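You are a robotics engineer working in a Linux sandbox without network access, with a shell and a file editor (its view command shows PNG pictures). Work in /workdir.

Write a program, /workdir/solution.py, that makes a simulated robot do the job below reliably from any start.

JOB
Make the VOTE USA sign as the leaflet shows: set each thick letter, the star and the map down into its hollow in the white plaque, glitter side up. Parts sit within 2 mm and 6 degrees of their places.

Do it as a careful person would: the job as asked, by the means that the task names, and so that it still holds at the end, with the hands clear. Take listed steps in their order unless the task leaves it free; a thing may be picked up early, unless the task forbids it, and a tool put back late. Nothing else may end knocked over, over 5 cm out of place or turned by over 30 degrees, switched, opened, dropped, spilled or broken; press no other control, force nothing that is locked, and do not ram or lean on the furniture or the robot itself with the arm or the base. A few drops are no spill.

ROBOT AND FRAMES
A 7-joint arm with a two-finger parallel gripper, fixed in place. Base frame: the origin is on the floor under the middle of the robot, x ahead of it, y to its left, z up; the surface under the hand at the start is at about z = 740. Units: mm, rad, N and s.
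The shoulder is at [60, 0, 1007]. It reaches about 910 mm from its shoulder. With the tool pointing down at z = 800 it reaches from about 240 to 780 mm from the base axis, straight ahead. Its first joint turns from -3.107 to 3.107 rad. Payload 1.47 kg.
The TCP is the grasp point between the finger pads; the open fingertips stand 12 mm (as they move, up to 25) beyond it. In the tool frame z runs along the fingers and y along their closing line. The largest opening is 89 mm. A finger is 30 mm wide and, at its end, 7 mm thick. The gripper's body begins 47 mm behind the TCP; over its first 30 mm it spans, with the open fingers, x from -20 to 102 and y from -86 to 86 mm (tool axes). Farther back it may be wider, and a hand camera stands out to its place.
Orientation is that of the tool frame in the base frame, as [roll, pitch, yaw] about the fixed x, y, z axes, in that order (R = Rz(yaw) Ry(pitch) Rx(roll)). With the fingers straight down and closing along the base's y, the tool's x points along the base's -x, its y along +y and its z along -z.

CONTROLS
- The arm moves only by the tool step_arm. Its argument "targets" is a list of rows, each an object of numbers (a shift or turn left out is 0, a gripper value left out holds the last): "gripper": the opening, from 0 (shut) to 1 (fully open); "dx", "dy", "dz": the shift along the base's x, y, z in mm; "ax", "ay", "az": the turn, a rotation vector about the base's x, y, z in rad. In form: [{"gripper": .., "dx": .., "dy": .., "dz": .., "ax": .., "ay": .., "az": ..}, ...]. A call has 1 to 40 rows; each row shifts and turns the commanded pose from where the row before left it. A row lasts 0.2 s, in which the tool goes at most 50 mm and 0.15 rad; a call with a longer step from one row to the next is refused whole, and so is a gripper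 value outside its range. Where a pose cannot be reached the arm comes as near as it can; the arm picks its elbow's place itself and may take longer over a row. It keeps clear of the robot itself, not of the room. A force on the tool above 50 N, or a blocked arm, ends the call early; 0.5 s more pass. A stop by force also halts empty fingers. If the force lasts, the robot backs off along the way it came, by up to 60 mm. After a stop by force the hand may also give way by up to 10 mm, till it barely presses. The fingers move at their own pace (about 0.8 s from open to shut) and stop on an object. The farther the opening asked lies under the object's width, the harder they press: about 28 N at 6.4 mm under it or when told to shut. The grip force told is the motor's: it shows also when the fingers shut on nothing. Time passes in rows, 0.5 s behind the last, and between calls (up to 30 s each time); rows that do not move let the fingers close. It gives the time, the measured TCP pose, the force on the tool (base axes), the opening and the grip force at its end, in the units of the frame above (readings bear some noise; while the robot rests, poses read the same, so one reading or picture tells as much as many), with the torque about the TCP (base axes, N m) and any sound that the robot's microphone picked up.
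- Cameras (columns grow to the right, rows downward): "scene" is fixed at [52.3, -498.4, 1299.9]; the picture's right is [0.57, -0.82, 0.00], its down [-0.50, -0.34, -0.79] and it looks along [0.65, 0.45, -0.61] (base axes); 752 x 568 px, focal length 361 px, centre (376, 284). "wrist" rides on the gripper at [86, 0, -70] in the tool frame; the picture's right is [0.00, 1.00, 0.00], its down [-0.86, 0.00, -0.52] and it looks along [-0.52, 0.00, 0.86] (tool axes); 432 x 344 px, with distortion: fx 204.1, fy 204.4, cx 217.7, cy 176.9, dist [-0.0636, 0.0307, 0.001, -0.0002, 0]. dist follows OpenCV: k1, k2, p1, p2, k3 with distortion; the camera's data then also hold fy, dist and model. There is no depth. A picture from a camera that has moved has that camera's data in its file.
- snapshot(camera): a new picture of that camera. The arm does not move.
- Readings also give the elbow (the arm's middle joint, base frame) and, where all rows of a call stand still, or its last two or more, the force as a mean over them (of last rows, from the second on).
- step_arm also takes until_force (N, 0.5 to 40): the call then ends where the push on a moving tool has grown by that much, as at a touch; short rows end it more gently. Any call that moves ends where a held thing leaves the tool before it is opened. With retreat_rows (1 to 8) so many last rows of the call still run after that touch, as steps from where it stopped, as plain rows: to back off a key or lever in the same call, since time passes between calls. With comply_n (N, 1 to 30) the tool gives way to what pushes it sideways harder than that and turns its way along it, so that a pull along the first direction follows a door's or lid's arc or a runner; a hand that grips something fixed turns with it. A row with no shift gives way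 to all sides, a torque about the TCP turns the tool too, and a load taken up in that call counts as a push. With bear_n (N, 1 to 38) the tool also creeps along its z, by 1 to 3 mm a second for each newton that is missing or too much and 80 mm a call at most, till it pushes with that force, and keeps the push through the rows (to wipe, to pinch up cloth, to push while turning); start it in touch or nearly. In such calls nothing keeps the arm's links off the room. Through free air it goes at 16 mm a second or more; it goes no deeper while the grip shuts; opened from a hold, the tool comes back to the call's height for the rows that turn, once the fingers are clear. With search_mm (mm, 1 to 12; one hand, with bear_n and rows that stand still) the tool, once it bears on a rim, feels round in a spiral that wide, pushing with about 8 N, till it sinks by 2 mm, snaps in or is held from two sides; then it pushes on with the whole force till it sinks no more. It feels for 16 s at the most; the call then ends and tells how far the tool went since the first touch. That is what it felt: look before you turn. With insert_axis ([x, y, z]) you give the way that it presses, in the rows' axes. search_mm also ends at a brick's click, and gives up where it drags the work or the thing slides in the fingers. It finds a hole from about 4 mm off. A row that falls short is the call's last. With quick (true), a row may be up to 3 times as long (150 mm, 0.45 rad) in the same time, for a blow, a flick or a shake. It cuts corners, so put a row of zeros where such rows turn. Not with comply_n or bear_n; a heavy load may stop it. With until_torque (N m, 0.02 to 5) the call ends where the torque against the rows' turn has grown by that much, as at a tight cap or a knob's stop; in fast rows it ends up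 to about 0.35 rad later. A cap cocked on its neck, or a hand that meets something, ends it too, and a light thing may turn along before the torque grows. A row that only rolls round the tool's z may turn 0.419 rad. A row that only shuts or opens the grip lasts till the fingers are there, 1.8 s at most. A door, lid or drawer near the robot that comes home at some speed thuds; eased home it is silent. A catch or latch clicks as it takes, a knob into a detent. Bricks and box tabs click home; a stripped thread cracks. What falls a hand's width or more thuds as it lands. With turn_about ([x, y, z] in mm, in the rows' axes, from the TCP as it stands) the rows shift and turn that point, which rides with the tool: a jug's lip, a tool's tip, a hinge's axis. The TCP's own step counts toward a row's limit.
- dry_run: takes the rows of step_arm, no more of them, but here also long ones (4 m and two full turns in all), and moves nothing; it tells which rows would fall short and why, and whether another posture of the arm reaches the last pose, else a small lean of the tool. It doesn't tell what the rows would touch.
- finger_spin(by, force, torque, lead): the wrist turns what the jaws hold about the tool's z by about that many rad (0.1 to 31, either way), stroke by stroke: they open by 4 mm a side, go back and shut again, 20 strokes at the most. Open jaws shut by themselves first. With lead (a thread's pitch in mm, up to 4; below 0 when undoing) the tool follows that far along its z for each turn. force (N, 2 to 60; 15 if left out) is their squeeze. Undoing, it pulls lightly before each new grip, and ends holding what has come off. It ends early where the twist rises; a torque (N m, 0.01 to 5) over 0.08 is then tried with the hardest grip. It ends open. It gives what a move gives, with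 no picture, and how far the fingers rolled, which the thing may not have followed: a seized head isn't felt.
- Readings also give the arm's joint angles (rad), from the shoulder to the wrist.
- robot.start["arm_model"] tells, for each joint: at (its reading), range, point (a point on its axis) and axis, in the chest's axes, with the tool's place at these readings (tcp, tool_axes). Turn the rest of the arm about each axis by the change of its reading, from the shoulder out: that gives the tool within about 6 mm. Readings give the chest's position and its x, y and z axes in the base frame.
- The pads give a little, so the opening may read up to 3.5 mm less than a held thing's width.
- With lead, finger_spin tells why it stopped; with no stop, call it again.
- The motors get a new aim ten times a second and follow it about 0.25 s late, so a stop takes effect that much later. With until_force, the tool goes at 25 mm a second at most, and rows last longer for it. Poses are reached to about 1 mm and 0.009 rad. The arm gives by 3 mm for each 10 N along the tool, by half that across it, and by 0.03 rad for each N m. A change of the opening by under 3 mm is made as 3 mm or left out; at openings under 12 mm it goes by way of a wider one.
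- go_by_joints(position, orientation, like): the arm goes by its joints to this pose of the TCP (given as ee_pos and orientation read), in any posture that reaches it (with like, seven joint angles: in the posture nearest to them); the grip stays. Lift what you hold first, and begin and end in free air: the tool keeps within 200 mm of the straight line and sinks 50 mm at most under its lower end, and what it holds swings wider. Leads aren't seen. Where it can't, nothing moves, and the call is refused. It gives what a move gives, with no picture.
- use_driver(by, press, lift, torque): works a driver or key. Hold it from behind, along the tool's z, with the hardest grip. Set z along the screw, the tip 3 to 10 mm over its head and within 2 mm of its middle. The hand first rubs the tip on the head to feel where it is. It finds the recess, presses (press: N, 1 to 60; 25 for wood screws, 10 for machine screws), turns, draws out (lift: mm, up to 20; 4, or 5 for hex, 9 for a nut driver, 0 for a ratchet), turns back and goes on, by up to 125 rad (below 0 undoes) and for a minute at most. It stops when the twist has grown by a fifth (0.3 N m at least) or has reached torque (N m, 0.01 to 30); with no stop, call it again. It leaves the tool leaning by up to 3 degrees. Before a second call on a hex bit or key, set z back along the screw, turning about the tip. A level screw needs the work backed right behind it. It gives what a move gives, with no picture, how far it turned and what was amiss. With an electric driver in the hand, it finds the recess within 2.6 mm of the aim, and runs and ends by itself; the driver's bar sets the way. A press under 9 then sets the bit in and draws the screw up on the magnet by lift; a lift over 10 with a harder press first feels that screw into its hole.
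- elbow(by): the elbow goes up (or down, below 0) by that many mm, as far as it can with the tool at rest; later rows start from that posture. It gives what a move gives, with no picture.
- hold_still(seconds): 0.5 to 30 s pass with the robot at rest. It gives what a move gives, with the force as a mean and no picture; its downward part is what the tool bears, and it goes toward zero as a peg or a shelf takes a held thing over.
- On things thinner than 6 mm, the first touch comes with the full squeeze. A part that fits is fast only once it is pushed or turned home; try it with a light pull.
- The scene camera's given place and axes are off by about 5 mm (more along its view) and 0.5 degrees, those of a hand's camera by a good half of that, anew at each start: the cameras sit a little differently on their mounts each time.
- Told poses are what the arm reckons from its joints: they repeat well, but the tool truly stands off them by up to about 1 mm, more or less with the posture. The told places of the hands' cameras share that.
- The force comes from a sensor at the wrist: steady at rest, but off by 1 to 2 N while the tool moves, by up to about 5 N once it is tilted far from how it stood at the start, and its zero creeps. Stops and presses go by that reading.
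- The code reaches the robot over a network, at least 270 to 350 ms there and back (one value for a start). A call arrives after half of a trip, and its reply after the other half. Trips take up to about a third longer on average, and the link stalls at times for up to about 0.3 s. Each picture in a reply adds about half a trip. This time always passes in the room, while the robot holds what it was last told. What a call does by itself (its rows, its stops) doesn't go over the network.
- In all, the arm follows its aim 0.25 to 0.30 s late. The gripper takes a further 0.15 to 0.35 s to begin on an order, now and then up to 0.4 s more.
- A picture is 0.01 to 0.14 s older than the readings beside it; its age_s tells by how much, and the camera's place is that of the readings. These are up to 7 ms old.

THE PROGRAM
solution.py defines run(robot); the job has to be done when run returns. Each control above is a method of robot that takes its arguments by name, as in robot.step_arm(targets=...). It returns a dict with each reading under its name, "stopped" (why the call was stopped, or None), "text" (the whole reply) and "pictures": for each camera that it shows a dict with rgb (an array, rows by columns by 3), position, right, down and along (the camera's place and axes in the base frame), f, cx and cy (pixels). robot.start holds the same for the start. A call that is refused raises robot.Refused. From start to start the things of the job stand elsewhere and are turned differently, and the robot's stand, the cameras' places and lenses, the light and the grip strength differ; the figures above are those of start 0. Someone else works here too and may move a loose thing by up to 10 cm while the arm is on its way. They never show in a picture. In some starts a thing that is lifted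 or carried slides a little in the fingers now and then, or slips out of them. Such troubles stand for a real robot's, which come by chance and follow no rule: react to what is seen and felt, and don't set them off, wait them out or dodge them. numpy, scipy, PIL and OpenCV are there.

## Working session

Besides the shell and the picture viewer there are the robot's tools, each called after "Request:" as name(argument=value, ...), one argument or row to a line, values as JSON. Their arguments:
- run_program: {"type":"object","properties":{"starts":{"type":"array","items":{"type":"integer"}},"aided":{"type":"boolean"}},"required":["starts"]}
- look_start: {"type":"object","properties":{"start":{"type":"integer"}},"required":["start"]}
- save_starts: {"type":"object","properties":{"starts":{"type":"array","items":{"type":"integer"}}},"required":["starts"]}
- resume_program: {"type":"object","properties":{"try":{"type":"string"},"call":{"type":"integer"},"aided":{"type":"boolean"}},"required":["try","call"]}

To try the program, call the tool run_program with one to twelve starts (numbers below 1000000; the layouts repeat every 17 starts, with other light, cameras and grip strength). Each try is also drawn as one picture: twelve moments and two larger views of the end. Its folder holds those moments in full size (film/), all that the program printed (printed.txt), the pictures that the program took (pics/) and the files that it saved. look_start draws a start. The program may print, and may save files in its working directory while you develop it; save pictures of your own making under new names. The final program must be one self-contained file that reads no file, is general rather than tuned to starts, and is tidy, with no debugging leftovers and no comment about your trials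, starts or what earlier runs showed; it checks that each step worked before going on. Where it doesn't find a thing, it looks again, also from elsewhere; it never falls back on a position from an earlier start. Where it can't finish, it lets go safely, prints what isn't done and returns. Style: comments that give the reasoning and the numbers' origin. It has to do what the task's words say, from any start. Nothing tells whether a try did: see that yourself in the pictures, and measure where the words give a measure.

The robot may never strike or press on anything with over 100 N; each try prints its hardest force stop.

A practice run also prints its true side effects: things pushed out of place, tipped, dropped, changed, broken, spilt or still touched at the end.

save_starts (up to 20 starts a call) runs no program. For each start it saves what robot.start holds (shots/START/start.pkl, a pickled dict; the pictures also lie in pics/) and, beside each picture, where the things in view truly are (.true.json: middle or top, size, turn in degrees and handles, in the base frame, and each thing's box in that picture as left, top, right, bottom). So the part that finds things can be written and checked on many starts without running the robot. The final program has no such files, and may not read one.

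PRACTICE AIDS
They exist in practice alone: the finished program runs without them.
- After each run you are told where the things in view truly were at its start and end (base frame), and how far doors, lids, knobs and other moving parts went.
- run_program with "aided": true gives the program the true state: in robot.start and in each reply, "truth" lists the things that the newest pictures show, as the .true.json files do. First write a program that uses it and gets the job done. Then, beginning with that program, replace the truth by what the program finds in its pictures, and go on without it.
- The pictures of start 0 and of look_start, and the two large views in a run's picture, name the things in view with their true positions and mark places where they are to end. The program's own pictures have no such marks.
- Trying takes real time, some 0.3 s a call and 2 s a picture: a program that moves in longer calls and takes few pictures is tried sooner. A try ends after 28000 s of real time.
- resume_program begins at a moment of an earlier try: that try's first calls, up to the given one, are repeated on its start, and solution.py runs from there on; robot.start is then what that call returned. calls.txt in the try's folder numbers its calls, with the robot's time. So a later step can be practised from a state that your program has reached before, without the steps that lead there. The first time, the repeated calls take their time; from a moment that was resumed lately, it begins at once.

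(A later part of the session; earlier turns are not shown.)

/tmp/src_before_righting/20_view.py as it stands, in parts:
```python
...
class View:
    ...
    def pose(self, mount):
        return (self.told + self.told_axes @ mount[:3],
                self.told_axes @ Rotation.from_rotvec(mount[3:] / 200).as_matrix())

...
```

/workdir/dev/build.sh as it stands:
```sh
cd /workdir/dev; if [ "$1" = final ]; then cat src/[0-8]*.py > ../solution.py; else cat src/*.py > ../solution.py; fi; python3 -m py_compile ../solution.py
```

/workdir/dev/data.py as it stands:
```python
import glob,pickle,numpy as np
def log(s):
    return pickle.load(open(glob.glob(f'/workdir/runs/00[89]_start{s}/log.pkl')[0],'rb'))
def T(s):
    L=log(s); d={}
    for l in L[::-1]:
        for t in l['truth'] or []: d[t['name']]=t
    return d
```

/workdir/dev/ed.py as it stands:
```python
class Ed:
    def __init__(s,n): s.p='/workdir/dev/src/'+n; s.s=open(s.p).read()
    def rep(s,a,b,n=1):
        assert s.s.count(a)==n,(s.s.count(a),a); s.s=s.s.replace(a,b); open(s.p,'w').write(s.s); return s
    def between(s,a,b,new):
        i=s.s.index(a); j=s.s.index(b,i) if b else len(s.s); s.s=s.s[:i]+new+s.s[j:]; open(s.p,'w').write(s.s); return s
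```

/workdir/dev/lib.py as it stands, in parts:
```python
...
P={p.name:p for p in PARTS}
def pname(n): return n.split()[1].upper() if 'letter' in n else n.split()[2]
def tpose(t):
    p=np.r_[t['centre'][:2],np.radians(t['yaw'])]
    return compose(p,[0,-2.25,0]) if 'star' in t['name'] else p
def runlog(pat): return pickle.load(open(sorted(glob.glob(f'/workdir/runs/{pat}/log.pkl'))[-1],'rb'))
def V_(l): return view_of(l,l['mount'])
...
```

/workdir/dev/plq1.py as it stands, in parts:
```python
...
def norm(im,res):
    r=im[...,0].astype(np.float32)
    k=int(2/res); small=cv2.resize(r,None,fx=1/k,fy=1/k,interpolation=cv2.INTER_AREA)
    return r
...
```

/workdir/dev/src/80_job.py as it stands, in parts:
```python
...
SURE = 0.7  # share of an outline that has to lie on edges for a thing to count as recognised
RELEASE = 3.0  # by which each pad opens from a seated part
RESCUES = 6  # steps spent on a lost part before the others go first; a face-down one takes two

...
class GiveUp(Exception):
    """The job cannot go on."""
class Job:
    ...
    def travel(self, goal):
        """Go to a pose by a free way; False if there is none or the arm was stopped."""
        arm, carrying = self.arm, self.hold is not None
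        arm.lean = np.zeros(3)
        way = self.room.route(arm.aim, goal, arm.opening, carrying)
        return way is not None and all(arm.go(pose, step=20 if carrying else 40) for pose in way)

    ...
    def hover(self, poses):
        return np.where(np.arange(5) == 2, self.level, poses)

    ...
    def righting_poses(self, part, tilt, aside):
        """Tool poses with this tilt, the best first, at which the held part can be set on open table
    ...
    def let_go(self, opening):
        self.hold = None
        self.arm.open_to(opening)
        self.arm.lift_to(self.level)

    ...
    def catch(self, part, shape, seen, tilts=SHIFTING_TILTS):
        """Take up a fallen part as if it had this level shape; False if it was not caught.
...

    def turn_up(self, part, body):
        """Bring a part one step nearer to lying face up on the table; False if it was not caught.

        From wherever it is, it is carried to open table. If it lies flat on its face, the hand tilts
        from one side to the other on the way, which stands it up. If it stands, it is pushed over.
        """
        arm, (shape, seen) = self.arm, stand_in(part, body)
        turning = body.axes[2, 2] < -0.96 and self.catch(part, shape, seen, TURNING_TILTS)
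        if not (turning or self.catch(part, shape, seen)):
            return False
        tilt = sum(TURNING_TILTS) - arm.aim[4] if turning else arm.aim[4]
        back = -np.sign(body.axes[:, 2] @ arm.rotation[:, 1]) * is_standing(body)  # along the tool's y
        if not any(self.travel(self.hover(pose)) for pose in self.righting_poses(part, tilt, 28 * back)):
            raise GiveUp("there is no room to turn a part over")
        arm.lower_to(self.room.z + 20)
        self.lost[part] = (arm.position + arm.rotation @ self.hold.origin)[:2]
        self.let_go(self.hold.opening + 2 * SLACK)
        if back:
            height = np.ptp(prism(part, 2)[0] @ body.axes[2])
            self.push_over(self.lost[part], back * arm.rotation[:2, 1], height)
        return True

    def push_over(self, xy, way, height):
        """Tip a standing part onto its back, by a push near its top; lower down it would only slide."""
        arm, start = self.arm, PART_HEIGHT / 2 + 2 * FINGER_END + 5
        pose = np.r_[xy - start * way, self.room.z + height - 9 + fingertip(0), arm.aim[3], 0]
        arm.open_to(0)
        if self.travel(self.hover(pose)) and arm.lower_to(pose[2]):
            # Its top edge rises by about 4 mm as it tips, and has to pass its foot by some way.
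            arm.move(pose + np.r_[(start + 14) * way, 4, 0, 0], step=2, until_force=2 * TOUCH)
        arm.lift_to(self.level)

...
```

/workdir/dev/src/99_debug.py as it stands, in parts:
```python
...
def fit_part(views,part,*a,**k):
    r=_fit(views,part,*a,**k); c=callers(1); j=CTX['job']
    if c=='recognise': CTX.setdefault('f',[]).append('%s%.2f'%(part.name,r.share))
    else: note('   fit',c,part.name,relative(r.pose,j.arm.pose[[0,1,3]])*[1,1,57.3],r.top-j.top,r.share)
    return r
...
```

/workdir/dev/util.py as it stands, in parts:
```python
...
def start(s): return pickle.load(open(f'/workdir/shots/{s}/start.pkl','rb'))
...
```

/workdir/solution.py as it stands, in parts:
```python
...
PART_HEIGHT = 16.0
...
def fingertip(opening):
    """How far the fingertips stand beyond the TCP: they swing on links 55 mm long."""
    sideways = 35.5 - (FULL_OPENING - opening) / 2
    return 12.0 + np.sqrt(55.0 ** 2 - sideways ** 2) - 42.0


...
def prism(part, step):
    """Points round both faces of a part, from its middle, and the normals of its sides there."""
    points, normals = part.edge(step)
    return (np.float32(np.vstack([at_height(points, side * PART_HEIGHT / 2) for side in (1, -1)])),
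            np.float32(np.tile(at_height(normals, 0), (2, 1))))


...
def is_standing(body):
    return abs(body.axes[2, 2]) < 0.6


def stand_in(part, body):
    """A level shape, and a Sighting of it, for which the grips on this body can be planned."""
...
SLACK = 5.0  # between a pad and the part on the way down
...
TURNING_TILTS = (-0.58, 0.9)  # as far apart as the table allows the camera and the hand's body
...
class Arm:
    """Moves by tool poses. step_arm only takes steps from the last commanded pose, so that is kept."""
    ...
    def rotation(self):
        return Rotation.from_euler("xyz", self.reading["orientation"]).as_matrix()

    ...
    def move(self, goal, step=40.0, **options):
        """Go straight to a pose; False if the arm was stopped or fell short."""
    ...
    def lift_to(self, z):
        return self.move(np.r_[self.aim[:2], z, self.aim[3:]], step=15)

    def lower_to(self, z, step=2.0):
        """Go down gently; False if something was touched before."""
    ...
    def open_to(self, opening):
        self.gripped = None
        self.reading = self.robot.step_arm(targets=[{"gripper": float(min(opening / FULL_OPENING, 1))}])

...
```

Request:
resume_program(
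  try="027_start15",
  call=453,
  aided=true,
)

```text
start 15: the program ran to its end; ended at 1000 s after 33 calls; force stops 0; side effects: none; picture: runs/028_start15/film.png
truly, at the start (base frame, mm): sign plaque middle [497.0, 342.0, 749.0], turned -43.0 degrees; thick v letter middle [804.0, 70.0, 748.0], turned 99.0 degrees; thick o letter middle [650.0, 40.0, 748.0], turned -9.0 degrees; thick t letter middle [696.0, 211.0, 748.0], turned -59.0 degrees; thick e letter middle [469.0, 159.0, 748.0], turned 29.0 degrees; thick u letter middle [709.0, 0.0, 748.0], turned -130.0 degrees; thick s letter middle [606.0, 171.0, 748.0], turned -35.0 degrees; thick a letter middle [552.0, 102.0, 748.0], turned -145.0 degrees; thick red star middle [727.0, 106.0, 748.0], turned -85.0 degrees; thick glitter map inlay middle [866.0, 129.0, 748.0], turned 44.0 degrees
truly, at the end (base frame, mm): sign plaque middle [497.0, 342.0, 749.0], turned -43.0 degrees; thick v letter middle [447.0, 433.0, 760.0], turned -43.0 degrees; thick o letter middle [484.0, 398.0, 760.0], turned -23.0 degrees; thick t letter middle [521.0, 365.0, 760.0], turned -43.0 degrees; thick e letter middle [305.0, 419.0, 754.0], turned -16.0 degrees; thick u letter middle [709.0, 0.0, 748.0], turned -130.0 degrees; thick a letter middle [552.0, 102.0, 748.0], turned -145.0 degrees; thick red star middle [727.0, 106.0, 748.0], turned -85.0 degrees; thick glitter map inlay middle [866.0, 129.0, 748.0], turned 44.0 degrees; thumb nut middle [212.0, 481.0, 746.0], turned -45.0 degrees; clamp frame middle [258.0, 597.0, 757.0], turned -43.0 degrees; thumb nut middle [156.0, 508.0, 746.0], turned -45.0 degrees; frame rest middle [258.0, 597.0, 746.0], turned -45.0 degrees; thumb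 nut middle [130.0, 564.0, 746.0], turned -45.0 degrees; thumb nut middle [74.0, 590.0, 746.0], turned -45.0 degrees; sign leaflet middle [725.0, 404.0, 873.0], turned -44.0 degrees
[304. 416. 754.] 90 -16.0 -> 9 4 14
True [ 0.1 -0.2 -1.1]
True
[313. 444. 754.] 90 -16.0 -> 5 4 14
True [-0.5  0.1 -2.2]
True
[305. 417. 754.] 90 -16.0 -> 3 4 14
True [-0.1  0.5 -2.9]
True
[313. 445. 754.] 90 -17.0 -> 9 10 14
True [-0.7  0.6 -3.7]
True
[305. 418. 754.] 90 -16.0 -> 6 7 14
True [-0.7  0.8 -3.4]
True
[313. 446. 754.] 90 -16.0 -> 2 2 14
True [-0.7  1.1 -4.5]
True
(array([305., 419., 754.]), 90, -16.0)
```

```bash
cd /workdir/dev && cat > pushtest.py <<'EOF'

def run(robot):
    np.set_printoptions(suppress=True, precision=1)
    robot.start["pictures"]=robot.snapshot(camera="wrist")["pictures"]
    arm=Arm(robot); z=740.0
    def truth():
        t=[t for t in robot.snapshot(camera="wrist")["truth"] if ' e letter' in t['name']][0]
        return np.array(t['centre']),t['tilt'],t['yaw']
    way=arm.rotation[:2,1]; height=27.8
    print(truth(),arm.aim,arm.opening)
    arm.open_to(28); tilt=arm.aim[4]
    arm.lift_to(z+height-11+fingertip(28)*np.cos(tilt)+15*abs(np.sin(tilt)))
    for ahead,rise in ((4,0),(8,7),(8,3),(12,0)):
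        print(arm.move(arm.aim+np.r_[ahead*way,rise,0,0],step=2,until_force=7),arm.position,truth())
    arm.lift_to(z+90); print(truth())
EOF
sh build.sh final; cat pushtest.py >> ../solution.py
```

```text
(no output)
```

Request:
resume_program(
  try="027_start15",
  call=450,
  aided=true,
)

```text
start 15: the program ran to its end; ended at 921 s after 14 calls; force stops 0; side effects: none; picture: runs/029_start15/film.png
truly, at the start (base frame, mm): sign plaque middle [497.0, 342.0, 749.0], turned -43.0 degrees; thick v letter middle [804.0, 70.0, 748.0], turned 99.0 degrees; thick o letter middle [650.0, 40.0, 748.0], turned -9.0 degrees; thick t letter middle [696.0, 211.0, 748.0], turned -59.0 degrees; thick e letter middle [469.0, 159.0, 748.0], turned 29.0 degrees; thick u letter middle [709.0, 0.0, 748.0], turned -130.0 degrees; thick s letter middle [606.0, 171.0, 748.0], turned -35.0 degrees; thick a letter middle [552.0, 102.0, 748.0], turned -145.0 degrees; thick red star middle [727.0, 106.0, 748.0], turned -85.0 degrees; thick glitter map inlay middle [866.0, 129.0, 748.0], turned 44.0 degrees
truly, at the end (base frame, mm): sign plaque middle [497.0, 342.0, 749.0], turned -43.0 degrees; thick v letter middle [447.0, 433.0, 760.0], turned -43.0 degrees; thick o letter middle [484.0, 398.0, 760.0], turned -23.0 degrees; thick t letter middle [521.0, 365.0, 760.0], turned -43.0 degrees; thick e letter middle [312.0, 439.0, 754.0], turned -17.0 degrees; thick u letter middle [709.0, 0.0, 748.0], turned -130.0 degrees; thick s letter middle [606.0, 171.0, 748.0], turned -35.0 degrees; thick a letter middle [552.0, 102.0, 748.0], turned -145.0 degrees; thick red star middle [727.0, 106.0, 748.0], turned -85.0 degrees; thick glitter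 map inlay middle [866.0, 129.0, 748.0], turned 44.0 degrees; thumb nut middle [212.0, 481.0, 746.0], turned -45.0 degrees; clamp frame middle [258.0, 597.0, 757.0], turned -43.0 degrees; frame rest middle [258.0, 597.0, 746.0], turned -45.0 degrees; thumb nut middle [156.0, 508.0, 746.0], turned -45.0 degrees; thumb nut middle [130.0, 564.0, 746.0], turned -45.0 degrees; thumb nut middle [74.0, 590.0, 746.0], turned -45.0 degrees
(array([304., 416., 754.]), 90, -63.0) [304.7 415.1 778.3   2.9   0. ] 16.0
True [305.7 418.9 781.2] (array([304., 416., 754.]), 90, -16.0)
True [308.1 426.3 788.8] (array([306., 421., 754.]), 90, -16.0)
True [310.5 433.9 790.8] (array([309., 429., 754.]), 90, -16.0)
True [313.9 445.2 792.5] (array([312., 439., 754.]), 90, -28.0)
(array([312., 439., 754.]), 90, -17.0)
```

```bash
cd /workdir/dev && cat > /tmp/e.py <<'EOF'
from ed import Ed
e=Ed('80_job.py')
e.between("    def turn_up(","    def push_over(",'''    def turn_up(self, part, body):
        """Bring a part one step nearer to lying face up on the table; False if it was not caught.

        From wherever it is, it is carried to open table. If it stands, it is pushed over there. If
        it lies flat on its face, or stands so low that a push would only slide it, the hand tilts
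        from one side to the other on the way, which stands it on end.
        """
        arm, (shape, seen) = self.arm, stand_in(part, body)
        height = np.ptp(prism(part, 2)[0] @ body.axes[2])
        low = height < 2 * PART_HEIGHT - 1 if is_standing(body) else body.axes[2, 2] < -0.96
        turning = low and self.catch(part, shape, seen, TURNING_TILTS)
        if not (turning or self.catch(part, shape, seen)):
            return False
        tilt = sum(TURNING_TILTS) - arm.aim[4] if turning else arm.aim[4]
        # The side of its back, along the tool's y.
        back = -np.sign(body.axes[:, 2] @ arm.rotation[:, 1]) if is_standing(body) and not low else 0
        if not any(self.travel(self.hover(pose)) for pose in self.righting_poses(part, tilt, 28 * back)):
            raise GiveUp("there is no room to turn a part over")
        arm.lower_to(self.room.z + 20)
        self.lost[part] = (arm.position + arm.rotation @ self.hold.origin)[:2]
        self.let_go(self.hold.opening + 2 * SLACK)
        if back:
            self.push_over(self.lost[part], back * arm.rotation[:2, 1], height)
        return True

''')
e.rep("a face-down one takes two","a face-down one takes three or four")
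EOF
PYTHONPATH=. python3 /tmp/e.py; sh build.sh; cat droptest2.py >> ../solution.py
```

```text
(no output)
```

Request:
run_program(
  starts=[15,1,10],
  aided=true,
)

```text
start 15: the program ran to its end; ended at 2124 s after 1219 calls; force stops 0; side effects: none; picture: runs/030_start15/film.png
truly, at the start (base frame, mm): sign plaque middle [497.0, 342.0, 749.0], turned -43.0 degrees; thick v letter middle [804.0, 70.0, 748.0], turned 99.0 degrees; thick o letter middle [650.0, 40.0, 748.0], turned -9.0 degrees; thick t letter middle [696.0, 211.0, 748.0], turned -59.0 degrees; thick e letter middle [469.0, 159.0, 748.0], turned 29.0 degrees; thick u letter middle [709.0, 0.0, 748.0], turned -130.0 degrees; thick s letter middle [606.0, 171.0, 748.0], turned -35.0 degrees; thick a letter middle [552.0, 102.0, 748.0], turned -145.0 degrees; thick red star middle [727.0, 106.0, 748.0], turned -85.0 degrees; thick glitter map inlay middle [866.0, 129.0, 748.0], turned 44.0 degrees
truly, at the end (base frame, mm): sign plaque middle [497.0, 342.0, 749.0], turned -43.0 degrees; thick v letter middle [448.0, 433.0, 760.0], turned -43.0 degrees; thick o letter middle [484.0, 398.0, 760.0], turned 128.0 degrees; thick t letter middle [520.0, 364.0, 760.0], turned -43.0 degrees; thick e letter middle [552.0, 336.0, 760.0], turned -42.0 degrees; thick u letter middle [405.0, 384.0, 760.0], turned -43.0 degrees; thick s letter middle [437.0, 355.0, 760.0], turned 137.0 degrees; thick a letter middle [473.0, 322.0, 760.0], turned -43.0 degrees; thick red star middle [586.0, 299.0, 760.0], turned 101.0 degrees; thick glitter map inlay middle [532.0, 268.0, 760.0], turned -43.0 degrees; sign leaflet middle [725.0, 404.0, 873.0], turned -44.0 degrees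; thumb nut middle [212.0, 481.0, 746.0], turned -45.0 degrees; clamp frame middle [258.0, 597.0, 757.0], turned -43.0 degrees; frame rest middle [258.0, 597.0, 746.0], turned -45.0 degrees; thumb nut middle [156.0, 508.0, 746.0], turned -45.0 degrees
All nine parts sit in their hollows.

start 1: the program ran to its end; ended at 2845 s after 1339 calls; force stops 0; side effects: none; picture: runs/030_start1/film.png
truly, at the start (base frame, mm): sign plaque middle [480.0, 309.0, 749.0], turned -47.0 degrees; thick v letter middle [547.0, 81.0, 748.0], turned 54.0 degrees; thick o letter middle [657.0, -28.0, 748.0], turned -129.0 degrees; thick e letter middle [411.0, 125.0, 748.0], turned 26.0 degrees; thick u letter middle [646.0, -104.0, 748.0], turned 44.0 degrees; thick s letter middle [731.0, 15.0, 748.0], turned -61.0 degrees; thick a letter middle [482.0, 138.0, 748.0], turned 146.0 degrees; thick red star middle [796.0, 140.0, 748.0], turned 85.0 degrees; thick glitter map inlay middle [650.0, 150.0, 748.0], turned -25.0 degrees; thumb nut middle [176.0, 446.0, 746.0], turned -45.0 degrees; thumb nut middle [121.0, 473.0, 746.0], turned -45.0 degrees; clamp frame middle [223.0, 562.0, 757.0], turned -43.0 degrees; frame rest middle [223.0, 562.0, 746.0], turned -45.0 degrees; thumb nut middle [94.0, 528.0, 746.0], turned -45.0 degrees; thumb nut middle [39.0, 555.0, 746.0], turned -45.0 degrees
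truly, at the end (base frame, mm): sign plaque middle [480.0, 309.0, 749.0], turned -47.0 degrees; thick v letter middle [437.0, 403.0, 760.0], turned -47.0 degrees; thick o letter middle [471.0, 366.0, 760.0], turned 65.0 degrees; thick t letter middle [524.0, 382.0, 760.0], turned -46.0 degrees; thick e letter middle [534.0, 299.0, 760.0], turned -47.0 degrees; thick u letter middle [391.0, 357.0, 760.0], turned -47.0 degrees; thick s letter middle [420.0, 326.0, 760.0], turned -47.0 degrees; thick a letter middle [534.0, 336.0, 770.0], turned 28.0 degrees; thick red star middle [569.0, 260.0, 760.0], turned -119.0 degrees; thick glitter map inlay middle [509.0, 232.0, 760.0], turned -47.0 degrees; sign leaflet middle [672.0, 382.0, 873.0], turned -45.0 degrees; thumb nut middle [176.0, 446.0, 746.0], turned -45.0 degrees; clamp frame middle [223.0, 562.0, 757.0], turned -43.0 degrees; frame rest middle [223.0, 562.0, 746.0], turned -45.0 degrees
Traceback (most recent call last):
  File "solution.py", line 2093, in run
    try: _run(robot)
         ~~~~^^^^^^^
  File "solution.py", line 2011, in run
    job.work()
    ~~~~~~~~^^
  File "solution.py", line 1990, in work
    self.place(part)
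    ~~~~~~~~~~^^^^^^
  File "solution.py", line 1966, in place
    if not self.rescue(fallen):
           ~~~~~~~~~~~^^^^^^^^
  File "solution.py", line 2059, in g
    r=f(self,*a,**k)
  File "solution.py", line 1930, in rescue
    if views and self.fetch(part, views, centre, ruled_out):
                 ~~~~~~~~~~^^^^^^^^^^^^^^^^^^^^^^^^^^^^^^^^
  File "solution.py", line 1901, in fetch
    body = self.examine(part, xy)
  File "solution.py", line 1888, in examine
    views = [self.look_down(xy, 0, slant=0.55 * unit(self.room.table[2] + angle)) for angle in np.arange(5) * 1.26]
             ~~~~~~~~~~~~~~^^^^^^^^^^^^^^^^^^^^^^^^^^^^^^^^^^^^^^^^^^^^^^^^^^^^^^
  File "solution.py", line 1294, in look_down
    return self.arm.look()
           ~~~~~~~~~~~~~^^
  File "solution.py", line 2031, in look
    if self.reading['time']>3000 or len(LOG)>320: raise RuntimeError('too long')
                                                  ^^^^^^^^^^^^^^^^^^^^^^^^^^^^^^
RuntimeError: too long

start 10: the program ran to its end; ended at 2734 s after 1357 calls; force stops 0; side effects: none; picture: runs/030_start10/film.png
truly, at the start (base frame, mm): sign plaque middle [368.0, 403.0, 749.0], turned -45.0 degrees; thick v letter middle [627.0, 88.0, 748.0], turned 129.0 degrees; thick o letter middle [370.0, 199.0, 748.0], turned -16.0 degrees; thick t letter middle [512.0, 228.0, 748.0], turned 122.0 degrees; thick e letter middle [539.0, 2.0, 748.0], turned -13.0 degrees; thick u letter middle [603.0, 202.0, 748.0], turned -151.0 degrees; thick s letter middle [482.0, 164.0, 748.0], turned 17.0 degrees; thick a letter middle [764.0, 311.0, 748.0], turned -38.0 degrees; thick red star middle [684.0, 169.0, 748.0], turned 30.0 degrees; thick glitter map inlay middle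 [560.0, 119.0, 748.0], turned -120.0 degrees
truly, at the end (base frame, mm): sign plaque middle [368.0, 403.0, 749.0], turned -45.0 degrees; thick v letter middle [605.0, 182.0, 764.0], turned -52.0 degrees; thick o letter middle [358.0, 459.0, 760.0], turned -47.0 degrees; thick t letter middle [392.0, 424.0, 760.0], turned -45.0 degrees; thick e letter middle [421.0, 395.0, 760.0], turned -46.0 degrees; thick u letter middle [607.0, 200.0, 748.0], turned -153.0 degrees; thick s letter middle [308.0, 418.0, 760.0], turned 134.0 degrees; thick a letter middle [343.0, 384.0, 760.0], turned -45.0 degrees; thick red star middle [456.0, 355.0, 760.0], turned -9.0 degrees; thick glitter map inlay middle [562.0, 206.0, 762.0], turned -106.0 degrees; sign leaflet middle [566.0, 488.0, 873.0], turned -45.0 degrees
Traceback (most recent call last):
  File "solution.py", line 2093, in run
    try: _run(robot)
         ~~~~^^^^^^^
  File "solution.py", line 2011, in run
    job.work()
    ~~~~~~~~^^
  File "solution.py", line 1990, in work
    self.place(part)
    ~~~~~~~~~~^^^^^^
  File "solution.py", line 1966, in place
    if not self.rescue(fallen):
           ~~~~~~~~~~~^^^^^^^^
  File "solution.py", line 2059, in g
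    r=f(self,*a,**k)
  File "solution.py", line 1924, in rescue
    view = self.look_down(centre + aside, 30)
  File "solution.py", line 1294, in look_down
    return self.arm.look()
           ~~~~~~~~~~~~~^^
  File "solution.py", line 2031, in look
    if self.reading['time']>3000 or len(LOG)>320: raise RuntimeError('too long')
                                                  ^^^^^^^^^^^^^^^^^^^^^^^^^^^^^^
RuntimeError: too long
```

```bash
cd /workdir && for d in runs/030_start15; do echo == $d; grep -v '#' $d/notes.txt | grep -E 'DROP|push_over|BODY|turn_up|SLIP|FALLEN|rescue|retrieve|catch|END|insert False|STOP' | grep -v -E 'TOUCH|STOP lower_to/turn_up' | grep -E ' E ' | cut -c1-170; done; for d in runs/030_start1 runs/030_start10; do echo == $d; grep -v '#' $d/notes.txt | grep -E 'DROP|push_over|BODY|turn_up|SLIP|FALLEN|rescue|retrieve|catch|END|insert |STOP|neighbour|shift |is_seated' | grep -v -E 'TOUCH|STOP lower_to/turn_up|seated . True' | cut -c1-150 | head -90; done
```

```text
== runs/030_start15
  749 DROP E loose [503.05 232.93]
  763    rescue E True
== runs/030_start1
  166 DROP V rim [494.8  188.93]
  193 FALLEN V ([494.0, 170.0, 752.0], -41.0, 90)
  193 BODY V 130 4 ([494.0, 170.0, 752.0], 90) -> [494. 173. 752.] 92 s0.50
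  236 BODY V 25 5 ([494.0, 170.0, 752.0], 90) -> [495. 172. 753.] 93 s0.39
  265    catch V slab True
  294    turn_up V True
  294    rescue V True
  303    rescue V True
  400    insert True
  445 DROP O seated [431.28 424.54]
  472 FALLEN O ([409.0, 446.0, 757.0], -51.0, 27) (406 450 754 y6 l20 s0.87)
  501    catch O O True
  517    retrieve O True
  517    rescue O True
  569    insert True
  587    shift T False
  598 STOP lower_to/drag/make_room [ 0.79  0.19  6.25  0.   -0.  ] [-0.3, -0.5, 0.8] 0.0 stopped in row 22: the force on the tool changed by as much a
  643    shift T True
  675 DROP T seated [496.59 363.07]
  703 FALLEN T ([516.0, 374.0, 765.0], -73.0, 39) (516 379 761 y276 l40 s0.66)
  736    catch T T False
  736    retrieve T False
  736 BODY T 130 4 ([516.0, 374.0, 765.0], 39) -> [515. 376. 764.] 36 s0.53
  764 BODY T 25 5 ([526.0, 381.0, 760.0], 90) -> [526. 382. 760.] 90 s0.43
  764    catch T slab False
  764    turn_up T False
  764    move_neighbour T False
  852 FALLEN T ([526.0, 381.0, 760.0], -45.0, 90)
  852 BODY T 130 4 ([526.0, 381.0, 760.0], 90) -> [555. 348. 761.] 100 s0.40
  890 BODY T 25 5 ([526.0, 381.0, 760.0], 90) -> [543. 366. 762.] 87 s0.40
  890    catch T slab False
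  890    turn_up T False
  890    move_neighbour T False
  907 FALLEN T ([526.0, 381.0, 760.0], -45.0, 90)
  907 BODY T 130 4 ([526.0, 381.0, 760.0], 90) -> [517. 385. 770.] 76 s0.29
  949 BODY T 25 5 ([526.0, 381.0, 760.0], 90) -> [526. 382. 761.] 90 s0.41
  949    catch T slab False
  949    turn_up T False
  949    move_neighbour T False
  965 FALLEN T ([526.0, 381.0, 760.0], -45.0, 90)
  965 BODY T 130 4 ([526.0, 381.0, 760.0], 90) -> [637. 186. 773.] 108 s0.26
 1008 BODY T 25 5 ([526.0, 381.0, 760.0], 90) -> [669. 175. 761.] 94 s0.09
 1008    rescue T False
 1106 DROP E rim [458.98 224.23]
 1132 FALLEN E ([410.0, 186.0, 748.0], -85.0, 180)
 1132 BODY E 130 4 ([410.0, 186.0, 748.0], 180) -> [411. 187. 748.] 179 s0.69
 1174 BODY E 25 5 ([410.0, 186.0, 748.0], 180) -> [411. 188. 748.] 179 s0.67
 1205    catch E E True
 1226    turn_up E True
 1226    rescue E True
 1248 FALLEN E ([563.0, 81.0, 760.0], -152.0, 90)
 1248 BODY E 130 4 ([563.0, 81.0, 760.0], 90) -> [566.  82. 761.] 79 s0.43
 1299 BODY E 25 5 ([563.0, 81.0, 760.0], 90) -> [563.  83. 760.] 89 s0.54
 1323    catch E slab True
 1350    turn_up E True
 1350    rescue E True
 1359    rescue E True
 1406    insert True
 1458 DROP U seated [543.93 288.51]
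 1482 FALLEN U ([551.0, 287.0, 772.0], -13.0, 24) (555 287 765 y342 l20 s0.81)
 1517    catch U U True
 1532    retrieve U True
 1532    rescue U True
 1574    insert True
 1622 DROP S rim [558.91 206.2 ]
 1653 FALLEN S ([589.0, 193.0, 757.0], 47.0, 90)
 1653 BODY S 130 4 ([589.0, 193.0, 757.0], 90) -> [584. 205. 762.] 95 s0.48
 1691 BODY S 25 5 ([589.0, 193.0, 757.0], 90) -> [589. 195. 757.] 90 s0.52
 1716    catch S slab True
 1744    turn_up S True
 1744    rescue S True
 1754    rescue S True
 1795    insert True
 1847 DROP A rim [526.1  360.28]
 1870 FALLEN A ([534.0, 335.0, 770.0], 28.0, 154)
 1870 BODY A 130 4 ([534.0, 335.0, 770.0], 154) -> [567. 341. 769.] 94 s0.46
 1913 BODY A 25 5 ([534.0, 335.0, 770.0], 154) -> [571. 340. 756.] 105 s0.39
 1913    catch A slab False
 1913    turn_up A False
 1913    move_neighbour A False
 1983 FALLEN A ([534.0, 335.0, 770.0], 28.0, 154)
 1983 BODY A 130 4 ([534.0, 335.0, 770.0], 154) -> [621. 284. 754.] 97 s0.45
 2025 BODY A 25 5 ([534.0, 335.0, 770.0], 154) -> [609. 297. 755.] 112 s0.32
 2042 FALLEN A ([534.0, 335.0, 770.0], 28.0, 154)
 2042 BODY A 130 4 ([534.0, 335.0, 770.0], 154) -> [476. 432. 756.] 77 s0.25
 2090 BODY A 25 5 ([534.0, 335.0, 770.0], 154) -> [494. 418. 756.] 105 s0.40
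 2090    catch A slab False
 2090    turn_up A False
 2090    move_neighbour A False
 2110 FALLEN A ([534.0, 335.0, 770.0], 28.0, 154)
== runs/030_start10
  170 DROP V loose [603.72 184.88]
  188    rescue V True
  446 DROP O loose [501.88 204.75]
  476 FALLEN O ([502.0, 208.0, 758.0], 71.0, 31) (503 203 760 y6 l40 s0.87)
  514    catch O O True
  530    retrieve O True
  530    rescue O True
  577    insert True
  632 DROP T rim [442.08 294.01]
  660 FALLEN T ([461.0, 258.0, 748.0], 128.0, 180)
  660 BODY T 130 4 ([461.0, 258.0, 748.0], 180) -> [462. 257. 749.] 179 s0.74
  701 BODY T 25 5 ([461.0, 258.0, 748.0], 180) -> [462. 258. 748.] 179 s0.67
  726    catch T T True
  745    turn_up T True
  745    rescue T True
  766 FALLEN T ([523.0, 247.0, 748.0], 30.0, 180)
  766 BODY T 130 4 ([523.0, 247.0, 748.0], 180) -> [524. 246. 749.] 178 s0.66
  806 BODY T 25 5 ([523.0, 247.0, 748.0], 180) -> [524. 246. 748.] 178 s0.68
  823 STOP lower_to/catch/turn_up [-0.51  0.85 -0.43 -0.    0.  ] [0.6, -1.0, 0.0] 29.6 stopped in row 31: the force on the tool changed by as much as
  829    catch T T True
  846    turn_up T True
  846    rescue T True
  866 FALLEN T ([508.0, 267.0, 760.0], 30.0, 90)
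  866 BODY T 130 4 ([508.0, 267.0, 760.0], 90) -> [508. 266. 760.] 90 s0.53
  908 BODY T 25 5 ([508.0, 267.0, 760.0], 90) -> [509. 266. 761.] 91 s0.57
  930    catch T slab True
  956    turn_up T True
  956    rescue T True
  965    rescue T True
 1006    insert True
 1048 DROP E rim [317.29 535.76]
 1073 FALLEN E ([289.0, 536.0, 754.0], 36.0, 90)
 1073 BODY E 130 4 ([289.0, 536.0, 754.0], 90) -> [290. 535. 755.] 89 s0.51
 1116 BODY E 25 5 ([289.0, 536.0, 754.0], 90) -> [290. 535. 755.] 88 s0.50
 1116    catch E slab False
 1143    catch E slab True
 1156    turn_up E True
 1156    rescue E True
 1178 FALLEN E ([234.0, 551.0, 754.0], 29.0, 90)
 1178 BODY E 130 4 ([234.0, 551.0, 754.0], 90) -> [235. 550. 755.] 91 s0.48
 1220 BODY E 25 5 ([234.0, 551.0, 754.0], 90) -> [235. 550. 755.] 90 s0.58
 1239    catch E slab True
 1259    turn_up E True
 1259    rescue E True
 1277 FALLEN E ([210.0, 544.0, 760.0], -33.0, 90)
 1277 BODY E 130 4 ([210.0, 544.0, 760.0], 90) -> [214. 545. 762.] 102 s0.51
 1326 BODY E 25 5 ([210.0, 544.0, 760.0], 90) -> [210. 543. 760.] 90 s0.61
 1350    catch E slab True
 1378    turn_up E True
 1378    rescue E True
 1387    rescue E True
 1437    insert True
 1538 FALLEN U ([603.0, 202.0, 748.0], -151.0, 0)
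 1538 BODY U 130 4 ([603.0, 202.0, 748.0], 0) -> [591. 103. 758.] 88 s0.34
 1588 BODY U 25 5 ([603.0, 202.0, 748.0], 0) -> [578. 101. 763.] 92 s0.21
 1667 FALLEN U ([603.0, 202.0, 748.0], -151.0, 0)
 1667 BODY U 130 4 ([603.0, 202.0, 748.0], 0) -> [602. 205. 758.] 22 s0.36
 1716 BODY U 25 5 ([603.0, 202.0, 748.0], 0) -> [623. 193. 764.] 89 s0.26
 1734 FALLEN U ([603.0, 202.0, 748.0], -151.0, 0)
 1734 BODY U 130 4 ([603.0, 202.0, 748.0], 0) -> [411. 471. 761.] 78 s0.38
 1781 BODY U 25 5 ([603.0, 202.0, 748.0], 0) -> [438. 474. 766.] 102 s0.34
 1797 FALLEN U ([603.0, 202.0, 748.0], -151.0, 0) (363 458 771 y162 l40 s0.66)
 1829    catch U U False
 1829    retrieve U False
 1829 BODY U 130 4 ([603.0, 202.0, 748.0], 0) -> [497. 392. 758.] 118 s0.29
 1858 BODY U 25 5 ([603.0, 202.0, 748.0], 0) -> [525. 408. 758.] 103 s0.34
 1858    rescue U False
 1977 DROP S loose [596.87 164.29]
 2003 FALLEN S ([627.0, 117.0, 748.0], -13.0, 180)
 2003 BODY S 130 4 ([627.0, 117.0, 748.0], 180) -> [628. 116. 749.] 178 s0.67
 2043 BODY S 25 5 ([627.0, 117.0, 748.0], 180) -> [628. 116. 749.] 177 s0.66
 2077    catch S S True
 2096    turn_up S True
 2096    rescue S True
 2118 FALLEN S ([523.0, 241.0, 757.0], -167.0, 90)
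 2118 BODY S 130 4 ([523.0, 241.0, 757.0], 90) -> [524. 240. 757.] 89 s0.54
 2155 BODY S 25 5 ([523.0, 241.0, 757.0], 90) -> [524. 239. 757.] 94 s0.55
 2182    catch S slab True
 2208    turn_up S True
 2208    rescue S True
 2218    rescue S True
 2256    insert True
 2280    shift A False
 2298 STOP lower_to/drag/make_room [ 0.82 -0.55  6.39 -0.    0.  ] [-0.8, 0.2, 1.4] 0.0 stopped in row 36: the force on the tool changed by as much as
 2336 DROP A rim [440.1  438.41]
 2362 FALLEN A ([449.0, 442.0, 757.0], -48.0, 29) (451 443 756 y312 l40 s0.78)
 2396    catch A A True
 2410    retrieve A True
 2410    rescue A True
 2448    insert True
```

```bash
cd /workdir && awk '$1>=160 && $1<=270' runs/030_start10/notes.txt | cut -c1-150 | head -70; echo; awk '$1>=2448' runs/030_start10/notes.txt | grep -v '#' | cut -c1-150 | head -40
```

```text
  170 DROP V loose [603.72 184.88]
  183 #24 look_down/review_plaque/rescue [321.8  448.2  981.8   -0.79   0.25]
  188 #25 look_down/rescue/place [602.1  232.   861.9   -0.78   0.25]
  188    recognise (1, 'V0.87 O0.30 T0.58 E0.58 U0.51 S0.96 A0.54 star0.76 map0.83')
  188    rescue V True
  193 #26 look_down/locate/attempt [550.1  231.2  809.8   -0.78   0.25]
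  193    recognise (0, 'V0.89 O0.27 T0.55 E0.25 U0.42 S0.42 A0.49 star0.25 map0.30')
  193    setting_grip V (array([601.93, 184.74, 771.42,  -0.84,   0.  ]), np.float64(39.9), np.float64(0.0))
  197 #27 pick/attempt/place [601.5  185.4  809.8   -0.84   0.  ]
  197    fit pick V [ 0.75 -0.01 -0.42] -1.99 0.25
  197    pick V False
  202 #28 look_down/locate/attempt [555.   231.2  810.6   -0.79   0.25]
  202    recognise (0, 'V0.86 O0.29 T0.55 E0.25 U0.44 S0.26 A0.51 star0.33 map0.24')
  202    setting_grip V (array([601.3 , 184.85, 771.42,  -0.84,   0.  ]), np.float64(39.9), np.float64(0.0))
  207 #29 pick/attempt/place [600.9  184.9  809.3   -0.84   0.  ]
  207    fit pick V [ 0.3   0.38 -0.38] -1.94 0.11
  207    pick V False
  212 #30 look_down/locate/attempt [554.5  231.1  809.4   -0.79   0.25]
  212    recognise (0, 'V0.89 O0.22 T0.47 E0.28 U0.41 S0.27 A0.48 star0.33 map0.27')
  212    setting_grip V (array([601.36, 184.84, 771.42,  -0.85,   0.  ]), np.float64(39.9), np.float64(0.0))
  216 #31 pick/attempt/place [601.3  184.2  810.1   -0.84  -0.  ]
  216    fit pick V [-0.44  0.55 -0.31] -2.02 0.14
  216    pick V False
  221 #32 look_down/locate/attempt [554.   230.9  810.4   -0.78   0.25]
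  221    recognise (0, 'V0.88 O0.30 T0.42 E0.28 U0.26 S0.27 A0.45 star0.33 map0.33')
  221    setting_grip V (array([601.35, 184.71, 771.42,  -0.85,   0.  ]), np.float64(39.9), np.float64(0.0))
  225 #33 pick/attempt/place [601.4  184.5  809.7   -0.85  -0.  ]
  225    fit pick V [-0.21  0.15  0.17] -2.01 0.15
  225    pick V False
  230 #34 look_down/locate/attempt [554.3  231.4  810.1   -0.79   0.25]
  230    recognise (0, 'V0.87 O0.29 T0.53 E0.25 U0.39 S0.23 A0.47 map0.33')
  230    setting_grip V (array([601.7 , 185.1 , 771.42,  -0.85,   0.  ]), np.float64(39.9), np.float64(0.0))
  235 #35 pick/attempt/place [601.9  184.2  809.9   -0.85   0.  ]
  235    fit pick V [-0.86  0.58 -0.6 ] -1.93 0.12
  235    pick V False
  240 #36 look_down/locate/attempt [555.   231.2  810.1   -0.79   0.25]
  240    recognise (0, 'V0.88 O0.25 T0.47 E0.28 U0.41 S0.30 A0.48 map0.25')
  240    setting_grip V (array([601.38, 184.82, 771.42,  -0.85,   0.  ]), np.float64(39.9), np.float64(0.0))
  244 #37 pick/attempt/place [600.9  184.9  809.7   -0.84  -0.  ]
  244    fit pick V [ 0.37  0.41 -0.31] -2.03 0.15
  244    pick V False
  249 #38 look_down/locate/attempt [554.   230.8  810.1   -0.78   0.25]
  249    recognise (0, 'V0.85 O0.27 T0.54 E0.28 U0.41 S0.27 A0.51 map0.26')
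  249    setting_grip V (array([601.25, 184.95, 771.42,   2.29,   0.  ]), np.float64(39.900000000000006), np.float64(0.0))
  264 #39 pick/attempt/place [600.9 185.2 810.    2.3  -0. ]
  264    fit pick V [ -0.43  -0.18 179.87] -1.97 0.2
  264    pick V False

 2448    insert True
 2459    feel 10.3
 2459    is_seated A True
 2465    recognise (0, 'star1.00 map0.23')
 2465    setting_grip star (array([686.96, 167.66, 771.12,   2.41,   0.  ]), np.float64(42.65159098672147), np.float64(1.2566370614359172))
 2481    fit pick star [  -0.05    1.91 -107.94] -1.61 0.82
 2487    fit pick star [  -0.32    2.82 -108.13] -1.61 0.8
 2492    pick star True
 2493 DROP star loose [627.59 183.52]
 2514    recognise (1, 'V0.84 U0.35 star0.75 map0.89')
 2514    rescue star True
 2517    recognise (2, 'V0.32 U0.32 star0.98 map0.31')
 2517    setting_grip star (array([664.32, 148.92, 771.12,   2.72,   0.  ]), np.float64(42.65159098672147), np.float64(1.2566370614359172))
 2530    fit pick star [  -0.29    2.61 -108.19] -1.7 0.82
 2536    fit pick star [  -0.87    2.58 -108.46] -1.7 0.68
 2540    pick star True
 2545    hold [-0.27 -0.23 -0.  ] -0.08
 2549    hold [-0.28 -0.36 -0.  ] -0.0
 2562 TOUCH star 0.03 -0.47 0.00 0.37 7 hold -0.48 -2.43 31.57 -1.8865 
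 2566    insert True
 2575    feel 10.3
 2575    is_seated star True
 2583    recognise (0, 'V0.33 U0.37 map0.96')
 2583    setting_grip map (array([557.43, 119.36, 771.24,  -2.09,   0.  ]), np.float64(41.57416079688113), np.float64(0.0))
 2596    fit pick map [-0.19  2.68  0.22] -1.83 0.9
 2601    fit pick map [-0.36  2.9   0.26] -1.83 0.86
 2606    pick map True
 2609 DROP map loose [592.26 209.59]
 2625    recognise (2, 'V0.90 U0.64 map0.39')
 2628    recognise (0, 'V0.91 U0.65 map0.29')
 2631    recognise (0, 'V0.89 U0.60 map0.35')
 2634    recognise (1, 'V0.90 U0.46 map0.33')
 2634 FALLEN map ([562.0, 206.0, 762.0], -106.0, 90)
 2634 BODY map 130 4 ([562.0, 206.0, 762.0], 90) -> [492. 306. 771.] 51 s0.32
 2681 BODY map 25 5 ([562.0, 206.0, 762.0], 90) -> [477. 299. 762.] 77 s0.20
 2693    recognise (0, 'V0.89 U0.30 map0.32')
 2696    recognise (0, 'V0.84 U0.46 map0.27')
 2700    recognise (0, 'V0.49 U0.56 map0.32')
 2704    recognise (1, 'V0.84 U0.68 map0.26')
 2708    recognise (0, 'map0.23')
```

```bash
cd /workdir/dev && cat lib.py | head -40; grep -n "def fit_outline" -A42 src/20_view.py; ls ../runs | tr '\n' ' '
```

```text
import glob,sys,time,pickle
sys.path.insert(0,'/workdir/dev')
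exec(''.join(open(f).read() for f in sorted(glob.glob('/workdir/dev/src/[0-8]*.py'))))
from util import tile,save,start
from data import log,T
np.set_printoptions(suppress=True,precision=2,linewidth=170)
def hand_of(r): return (np.array(r['ee_pos']),Rotation.from_euler('xyz',r['orientation']).as_matrix(),r['opening'])
def view_of(l,mount=np.zeros(6)):
    return View(l['pic'],mount if 'dist' in l['pic'] else np.zeros(6),hand_of(l['r']) if 'dist' in l['pic'] else None)
P={p.name:p for p in PARTS}
def pname(n): return n.split()[1].upper() if 'letter' in n else n.split()[2]
def tpose(t):
    p=np.r_[t['centre'][:2],np.radians(t['yaw'])]
    return compose(p,[0,-2.25,0]) if 'star' in t['name'] else p
def runlog(pat): return pickle.load(open(sorted(glob.glob(f'/workdir/runs/{pat}/log.pkl'))[-1],'rb'))
def V_(l): return view_of(l,l['mount'])
def bright(im,g=.7): return (255*(np.clip(im,0,255)/255)**g).astype(np.uint8)
def job_at(l):
    j=Job.__new__(Job); j.room=Room(*l['room']); j.plaque=l['plaque']; j.top=l['top']; j.hold=None; j.lost={}; j.overturned={}
    j.loose={P[n]:Sighting(*s) for n,s in l['loose'].items()}; j.seated=[P[n] for n in l['seated']]
    return j
203:def fit_outline(shots, draw, guess, freedom, reaches, floor):
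204-    """Fit the parameters of draw(view, points, parameters) to the edges in several pictures.
205-
206-    shots lists (view, image, points, normals). freedom tells how far each parameter may stray from
207-    the guess at the cost of one pixel's error; steps under floor are ignored. Gives the
208-    parameters and, for each shot, the number of points seen and of those that lie on an edge.
209-    """
210-    # One more parameter takes up the pixels by which blur and glow swell a bright thing.
211-    prior, stiffness = np.r_[guess, 0.0], 1 / np.r_[freedom, 0.3] ** 2
212-    x = prior.copy()
213-    for reach in reaches:
214-        marks = []
215-        for view, image, points, normals in shots:
216-            found, across, step, seen = find_steps(
217-                view, image, lambda p: draw(view, p, x[:-1]), points, normals, reach)
218-            good = seen & (step > floor)
219-            marks.append((view, points[good], found[good], across[good], seen.sum()))
220-
221-        def misses(y):
222-            return [np.sum((draw(view, points, y[:-1]) - found) * across, 1) + y[-1]
223-                    for view, points, found, across, _ in marks]
224-
225-        miss = np.concatenate(misses(x))
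226-        slopes = np.stack([np.concatenate(misses(x + 1e-3 * nudge)) - miss
227-                           for nudge in np.eye(len(x))], 1) / 1e-3
228-        change = np.zeros(len(x))
229-        for _ in range(6):  # Gauss-Newton with Cauchy weights, which let wrong edges fade
230-            weighted = slopes.T / (1 + ((miss + slopes @ change) * 5 / reach) ** 2)
231-            change = -np.linalg.solve(weighted @ slopes + np.diag(stiffness),
232-                                      weighted @ miss + stiffness * (x - prior))
233-        x = x + change
234-    counts = [(mark[4], np.sum(abs(miss) < 0.8)) for mark, miss in zip(marks, misses(x))]
235-    return x[:-1], np.array(counts)
236-
237-
238-def draw_level(view, points, x):
239-    """For a level outline with the parameters x, y, yaw, height and perhaps the camera's mount."""
240-    return view.project(at_height(placed(points, x), x[3]), x[4:] if len(x) > 4 else None)
241-
002_start12 003_start12 004_start12 005_start29 005_start46 005_start63 006_start7 007_start46 008_start0 008_start1 008_start2 008_start3 008_start4 008_start5 008_start6 008_start7 008_start8 009_start10 009_start11 009_start12 009_start13 009_start14 009_start15 009_start16 009_start9 010_start12 011_start17 011_start29 012_start17 013_start18 013_start19 013_start20 013_start21 013_start22 013_start23 014_start19 015_start18 015_start19 015_start20 015_start27 015_start30 016_start19 017_start20 018_start20 019_start25 019_start28 019_start31 019_start34 020_start37 020_start42 020_start48 021_start52 021_start53 021_start54 021_start56 021_start57 021_start58 021_start60 021_start61 021_start62 021_start64 021_start66 021_start67 022_start68 022_start72 022_start76 022_start80 023_start102 023_start103 023_start104 023_start105 023_start106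 023_start107 023_start108 023_start109 023_start110 023_start111 023_start112 023_start113 024_start114 024_start115 024_start116 024_start117 024_start118 024_start119 024_start120 024_start121 024_start122 024_start123 024_start124 024_start125 025_start12 025_start14 025_start7 026_start12 026_start7 027_start15 027_start3 027_start9 028_start15 029_start15 030_start1 030_start10 030_start15 
```

```bash
cd /workdir/dev && cat > t40.py <<'EOF'
from lib import *
res=collections.defaultdict(list)
for run in ['030_start10','027_start3','027_start9','027_start15','030_start1','026_start7','026_start12']:
    L=runlog(run)
    for i,l in enumerate(L):
        if not l['room'] or not any(k in l['tag'] for k in ('locate','rescue','search')) or 'review' in l['tag']: continue
        v=V_(l); top=l['room'][1]+16
        for t in l['truth'] or []:
            if 'thick' not in t['name']: continue
            part=P[pname(t['name'])]
            if part.name in l['seated'] or t['tilt']>45: continue
            p=tpose(t); zt=t['centre'][2]+8
            eye=v.position; p[:2]=eye[:2]+(p[:2]-eye[:2])*(eye[2]-top)/(eye[2]-zt)
            if np.linalg.norm(p[:2]-eye[:2])>(100 if 'locate' in l['tag'] else 160): continue
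            s=fit_part([v],part,p,top)
            if s.share<=SURE: continue
            f=fit_part([v],part,s.pose,top,play=20)
            res[(l['tag'].split('/')[1],part.gold,zt>760)].append(f.top-top)
            if zt>760 or f.top-top>7: print(run,i,l['tag'],part.name,t['centre'],t['tilt'],'%.2f  %.1f %.2f'%(s.share,f.top-top,f.share))
for k,x in sorted(res.items()): print(k,len(x),np.percentile(x,[0,5,50,95,100]))
EOF
timeout 550 python3 t40.py | awk 'NR%3==0 || /^\(/' | tail -60
```

```text
030_start10 26 look_down/locate/attempt V [603.0, 187.0, 764.0] 0 0.89  2.3 0.88
030_start10 32 look_down/locate/attempt V [603.0, 187.0, 764.0] 0 0.89  0.7 0.88
030_start10 38 look_down/locate/attempt V [603.0, 187.0, 764.0] 0 0.84  2.5 0.84
030_start10 44 look_down/locate/attempt V [603.0, 187.0, 764.0] 0 0.87  2.6 0.87
030_start10 50 look_down/locate/attempt V [603.0, 187.0, 764.0] 0 0.89  1.8 0.87
030_start10 56 look_down/locate/attempt V [603.0, 187.0, 764.0] 0 0.88  1.6 0.85
030_start10 66 look_down/rescue/place V [603.0, 187.0, 764.0] 0 0.92  17.9 0.98
030_start10 68 look_down/rescue/place V [603.0, 187.0, 764.0] 0 0.87  19.7 0.97
030_start10 92 look_down/rescue/place V [603.0, 187.0, 764.0] 0 0.85  3.7 0.88
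030_start10 109 look_down/rescue/place V [603.0, 187.0, 764.0] 0 0.87  17.6 0.96
030_start10 156 look_down/locate/attempt V [603.0, 187.0, 764.0] 0 0.91  17.2 0.94
030_start10 170 look_down/search/locate V [603.0, 187.0, 764.0] 0 0.82  3.4 0.82
030_start10 175 look_down/rescue/place V [603.0, 187.0, 764.0] 0 0.91  -3.5 0.93
030_start10 183 look_down/search/rescue V [603.0, 187.0, 764.0] 0 0.90  21.3 0.96
030_start10 192 look_down/search/rescue V [603.0, 187.0, 764.0] 0 0.90  -3.2 0.89
030_start10 198 look_down/rescue/place V [603.0, 187.0, 764.0] 0 0.91  7.3 0.89
030_start10 227 look_down/locate/attempt V [603.0, 187.0, 764.0] 0 0.87  2.3 0.83
030_start10 238 look_down/search/locate V [603.0, 187.0, 764.0] 0 0.88  2.3 0.89
030_start10 248 look_down/rescue/place V [603.0, 188.0, 764.0] 0 0.88  5.0 0.85
030_start10 257 look_down/rescue/place V [603.0, 188.0, 764.0] 0 0.88  18.2 0.95
030_start10 266 look_down/rescue/place V [603.0, 188.0, 764.0] 0 0.86  5.1 0.86
030_start10 290 look_down/rescue/place V [603.0, 186.0, 764.0] 0 0.84  17.9 0.89
030_start10 301 look_down/rescue/place V [605.0, 182.0, 764.0] 0 0.91  5.5 0.91
030_start10 309 look_down/search/rescue V [605.0, 182.0, 764.0] 0 0.88  18.6 0.96
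030_start10 319 look_down/rescue/place V [605.0, 182.0, 764.0] 0 0.90  16.6 0.95
027_start9 38 look_down/rescue/place V [547.0, 145.0, 748.0] 0 0.86  7.2 0.96
030_start1 19 look_down/search/work V [547.0, 81.0, 748.0] 0 0.93  8.2 0.94
('locate', False, False) 73 [-4.92 -3.8  -0.61  0.77  3.07]
('locate', True, False) 158 [-2.44 -1.68  0.13  1.92  2.63]
('locate', True, True) 26 [ 0.71  1.06  2.51 14.68 17.18]
('rescue', False, False) 113 [-6.65 -3.94  0.05  6.24 12.  ]
('rescue', True, False) 236 [-3.46 -0.87  1.45  3.75  7.19]
('rescue', True, True) 34 [-3.47 -2.44  8.98 18.65 19.67]
('search', False, False) 77 [-9.86 -6.1   0.1   3.95  6.94]
('search', True, False) 147 [-7.11 -2.34  1.55  5.69  9.67]
('search', True, True) 14 [-3.16 -0.93 18.15 20.71 21.33]
```

```bash
cd /workdir/dev && grep -h "pick .* False" ../runs/02[1-4]_*/notes.txt | wc -l; grep -h "pick .* True" ../runs/02[1-4]_*/notes.txt | wc -l; cat > t41.py <<'EOF'
from lib import *
res=collections.defaultdict(list)
for run in ['030_start10','027_start3','027_start9','027_start15','030_start1','030_start15','026_start7','026_start12']:
    L=runlog(run)
    for i,l in enumerate(L):
        if 'fallen' not in l: continue
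        n=l['fallen'][1]; G=L[i-n+1:i+1]; views=[V_(g) for g in G]; top=l['room'][1]+16
        for t in l['truth'] or []:
            if 'thick' not in t['name']: continue
            part=P[pname(t['name'])]
            if part.name in l['seated'] or t['tilt']>45 or np.linalg.norm(np.array(t['centre'][:2])-l['fallen'][2])>(70 if t['centre'][2]<750 else 130): continue
            zt=t['centre'][2]+8; pl=[]
            for v in views:
                p=tpose(t); eye=v.position; p[:2]=eye[:2]+(p[:2]-eye[:2])*(eye[2]-top)/(eye[2]-zt)
                s=fit_part([v],part,p,top)
                if s.share>SURE: pl.append(s.pose[:2])
            if pl:
                d=np.linalg.norm(np.ptp(pl,0)); res[(part.gold,zt>760)].append((len(pl),round(d,1)))
for k,x in sorted(res.items()): print(k,sorted((a,float(b)) for a,b in x))
EOF
timeout 550 python3 t41.py
```

```text
25
455
(False, False) [(2, 0.6), (4, 0.7), (4, 1.2)]
(False, True) [(1, 0.0)]
(True, False) [(3, 0.2), (3, 0.5), (4, 0.2), (4, 0.4), (4, 0.4), (4, 0.5)]
(True, True) [(2, 5.7), (3, 10.2), (4, 8.1), (4, 11.0), (4, 11.1), (4, 11.2), (4, 11.3), (4, 11.7)]
```

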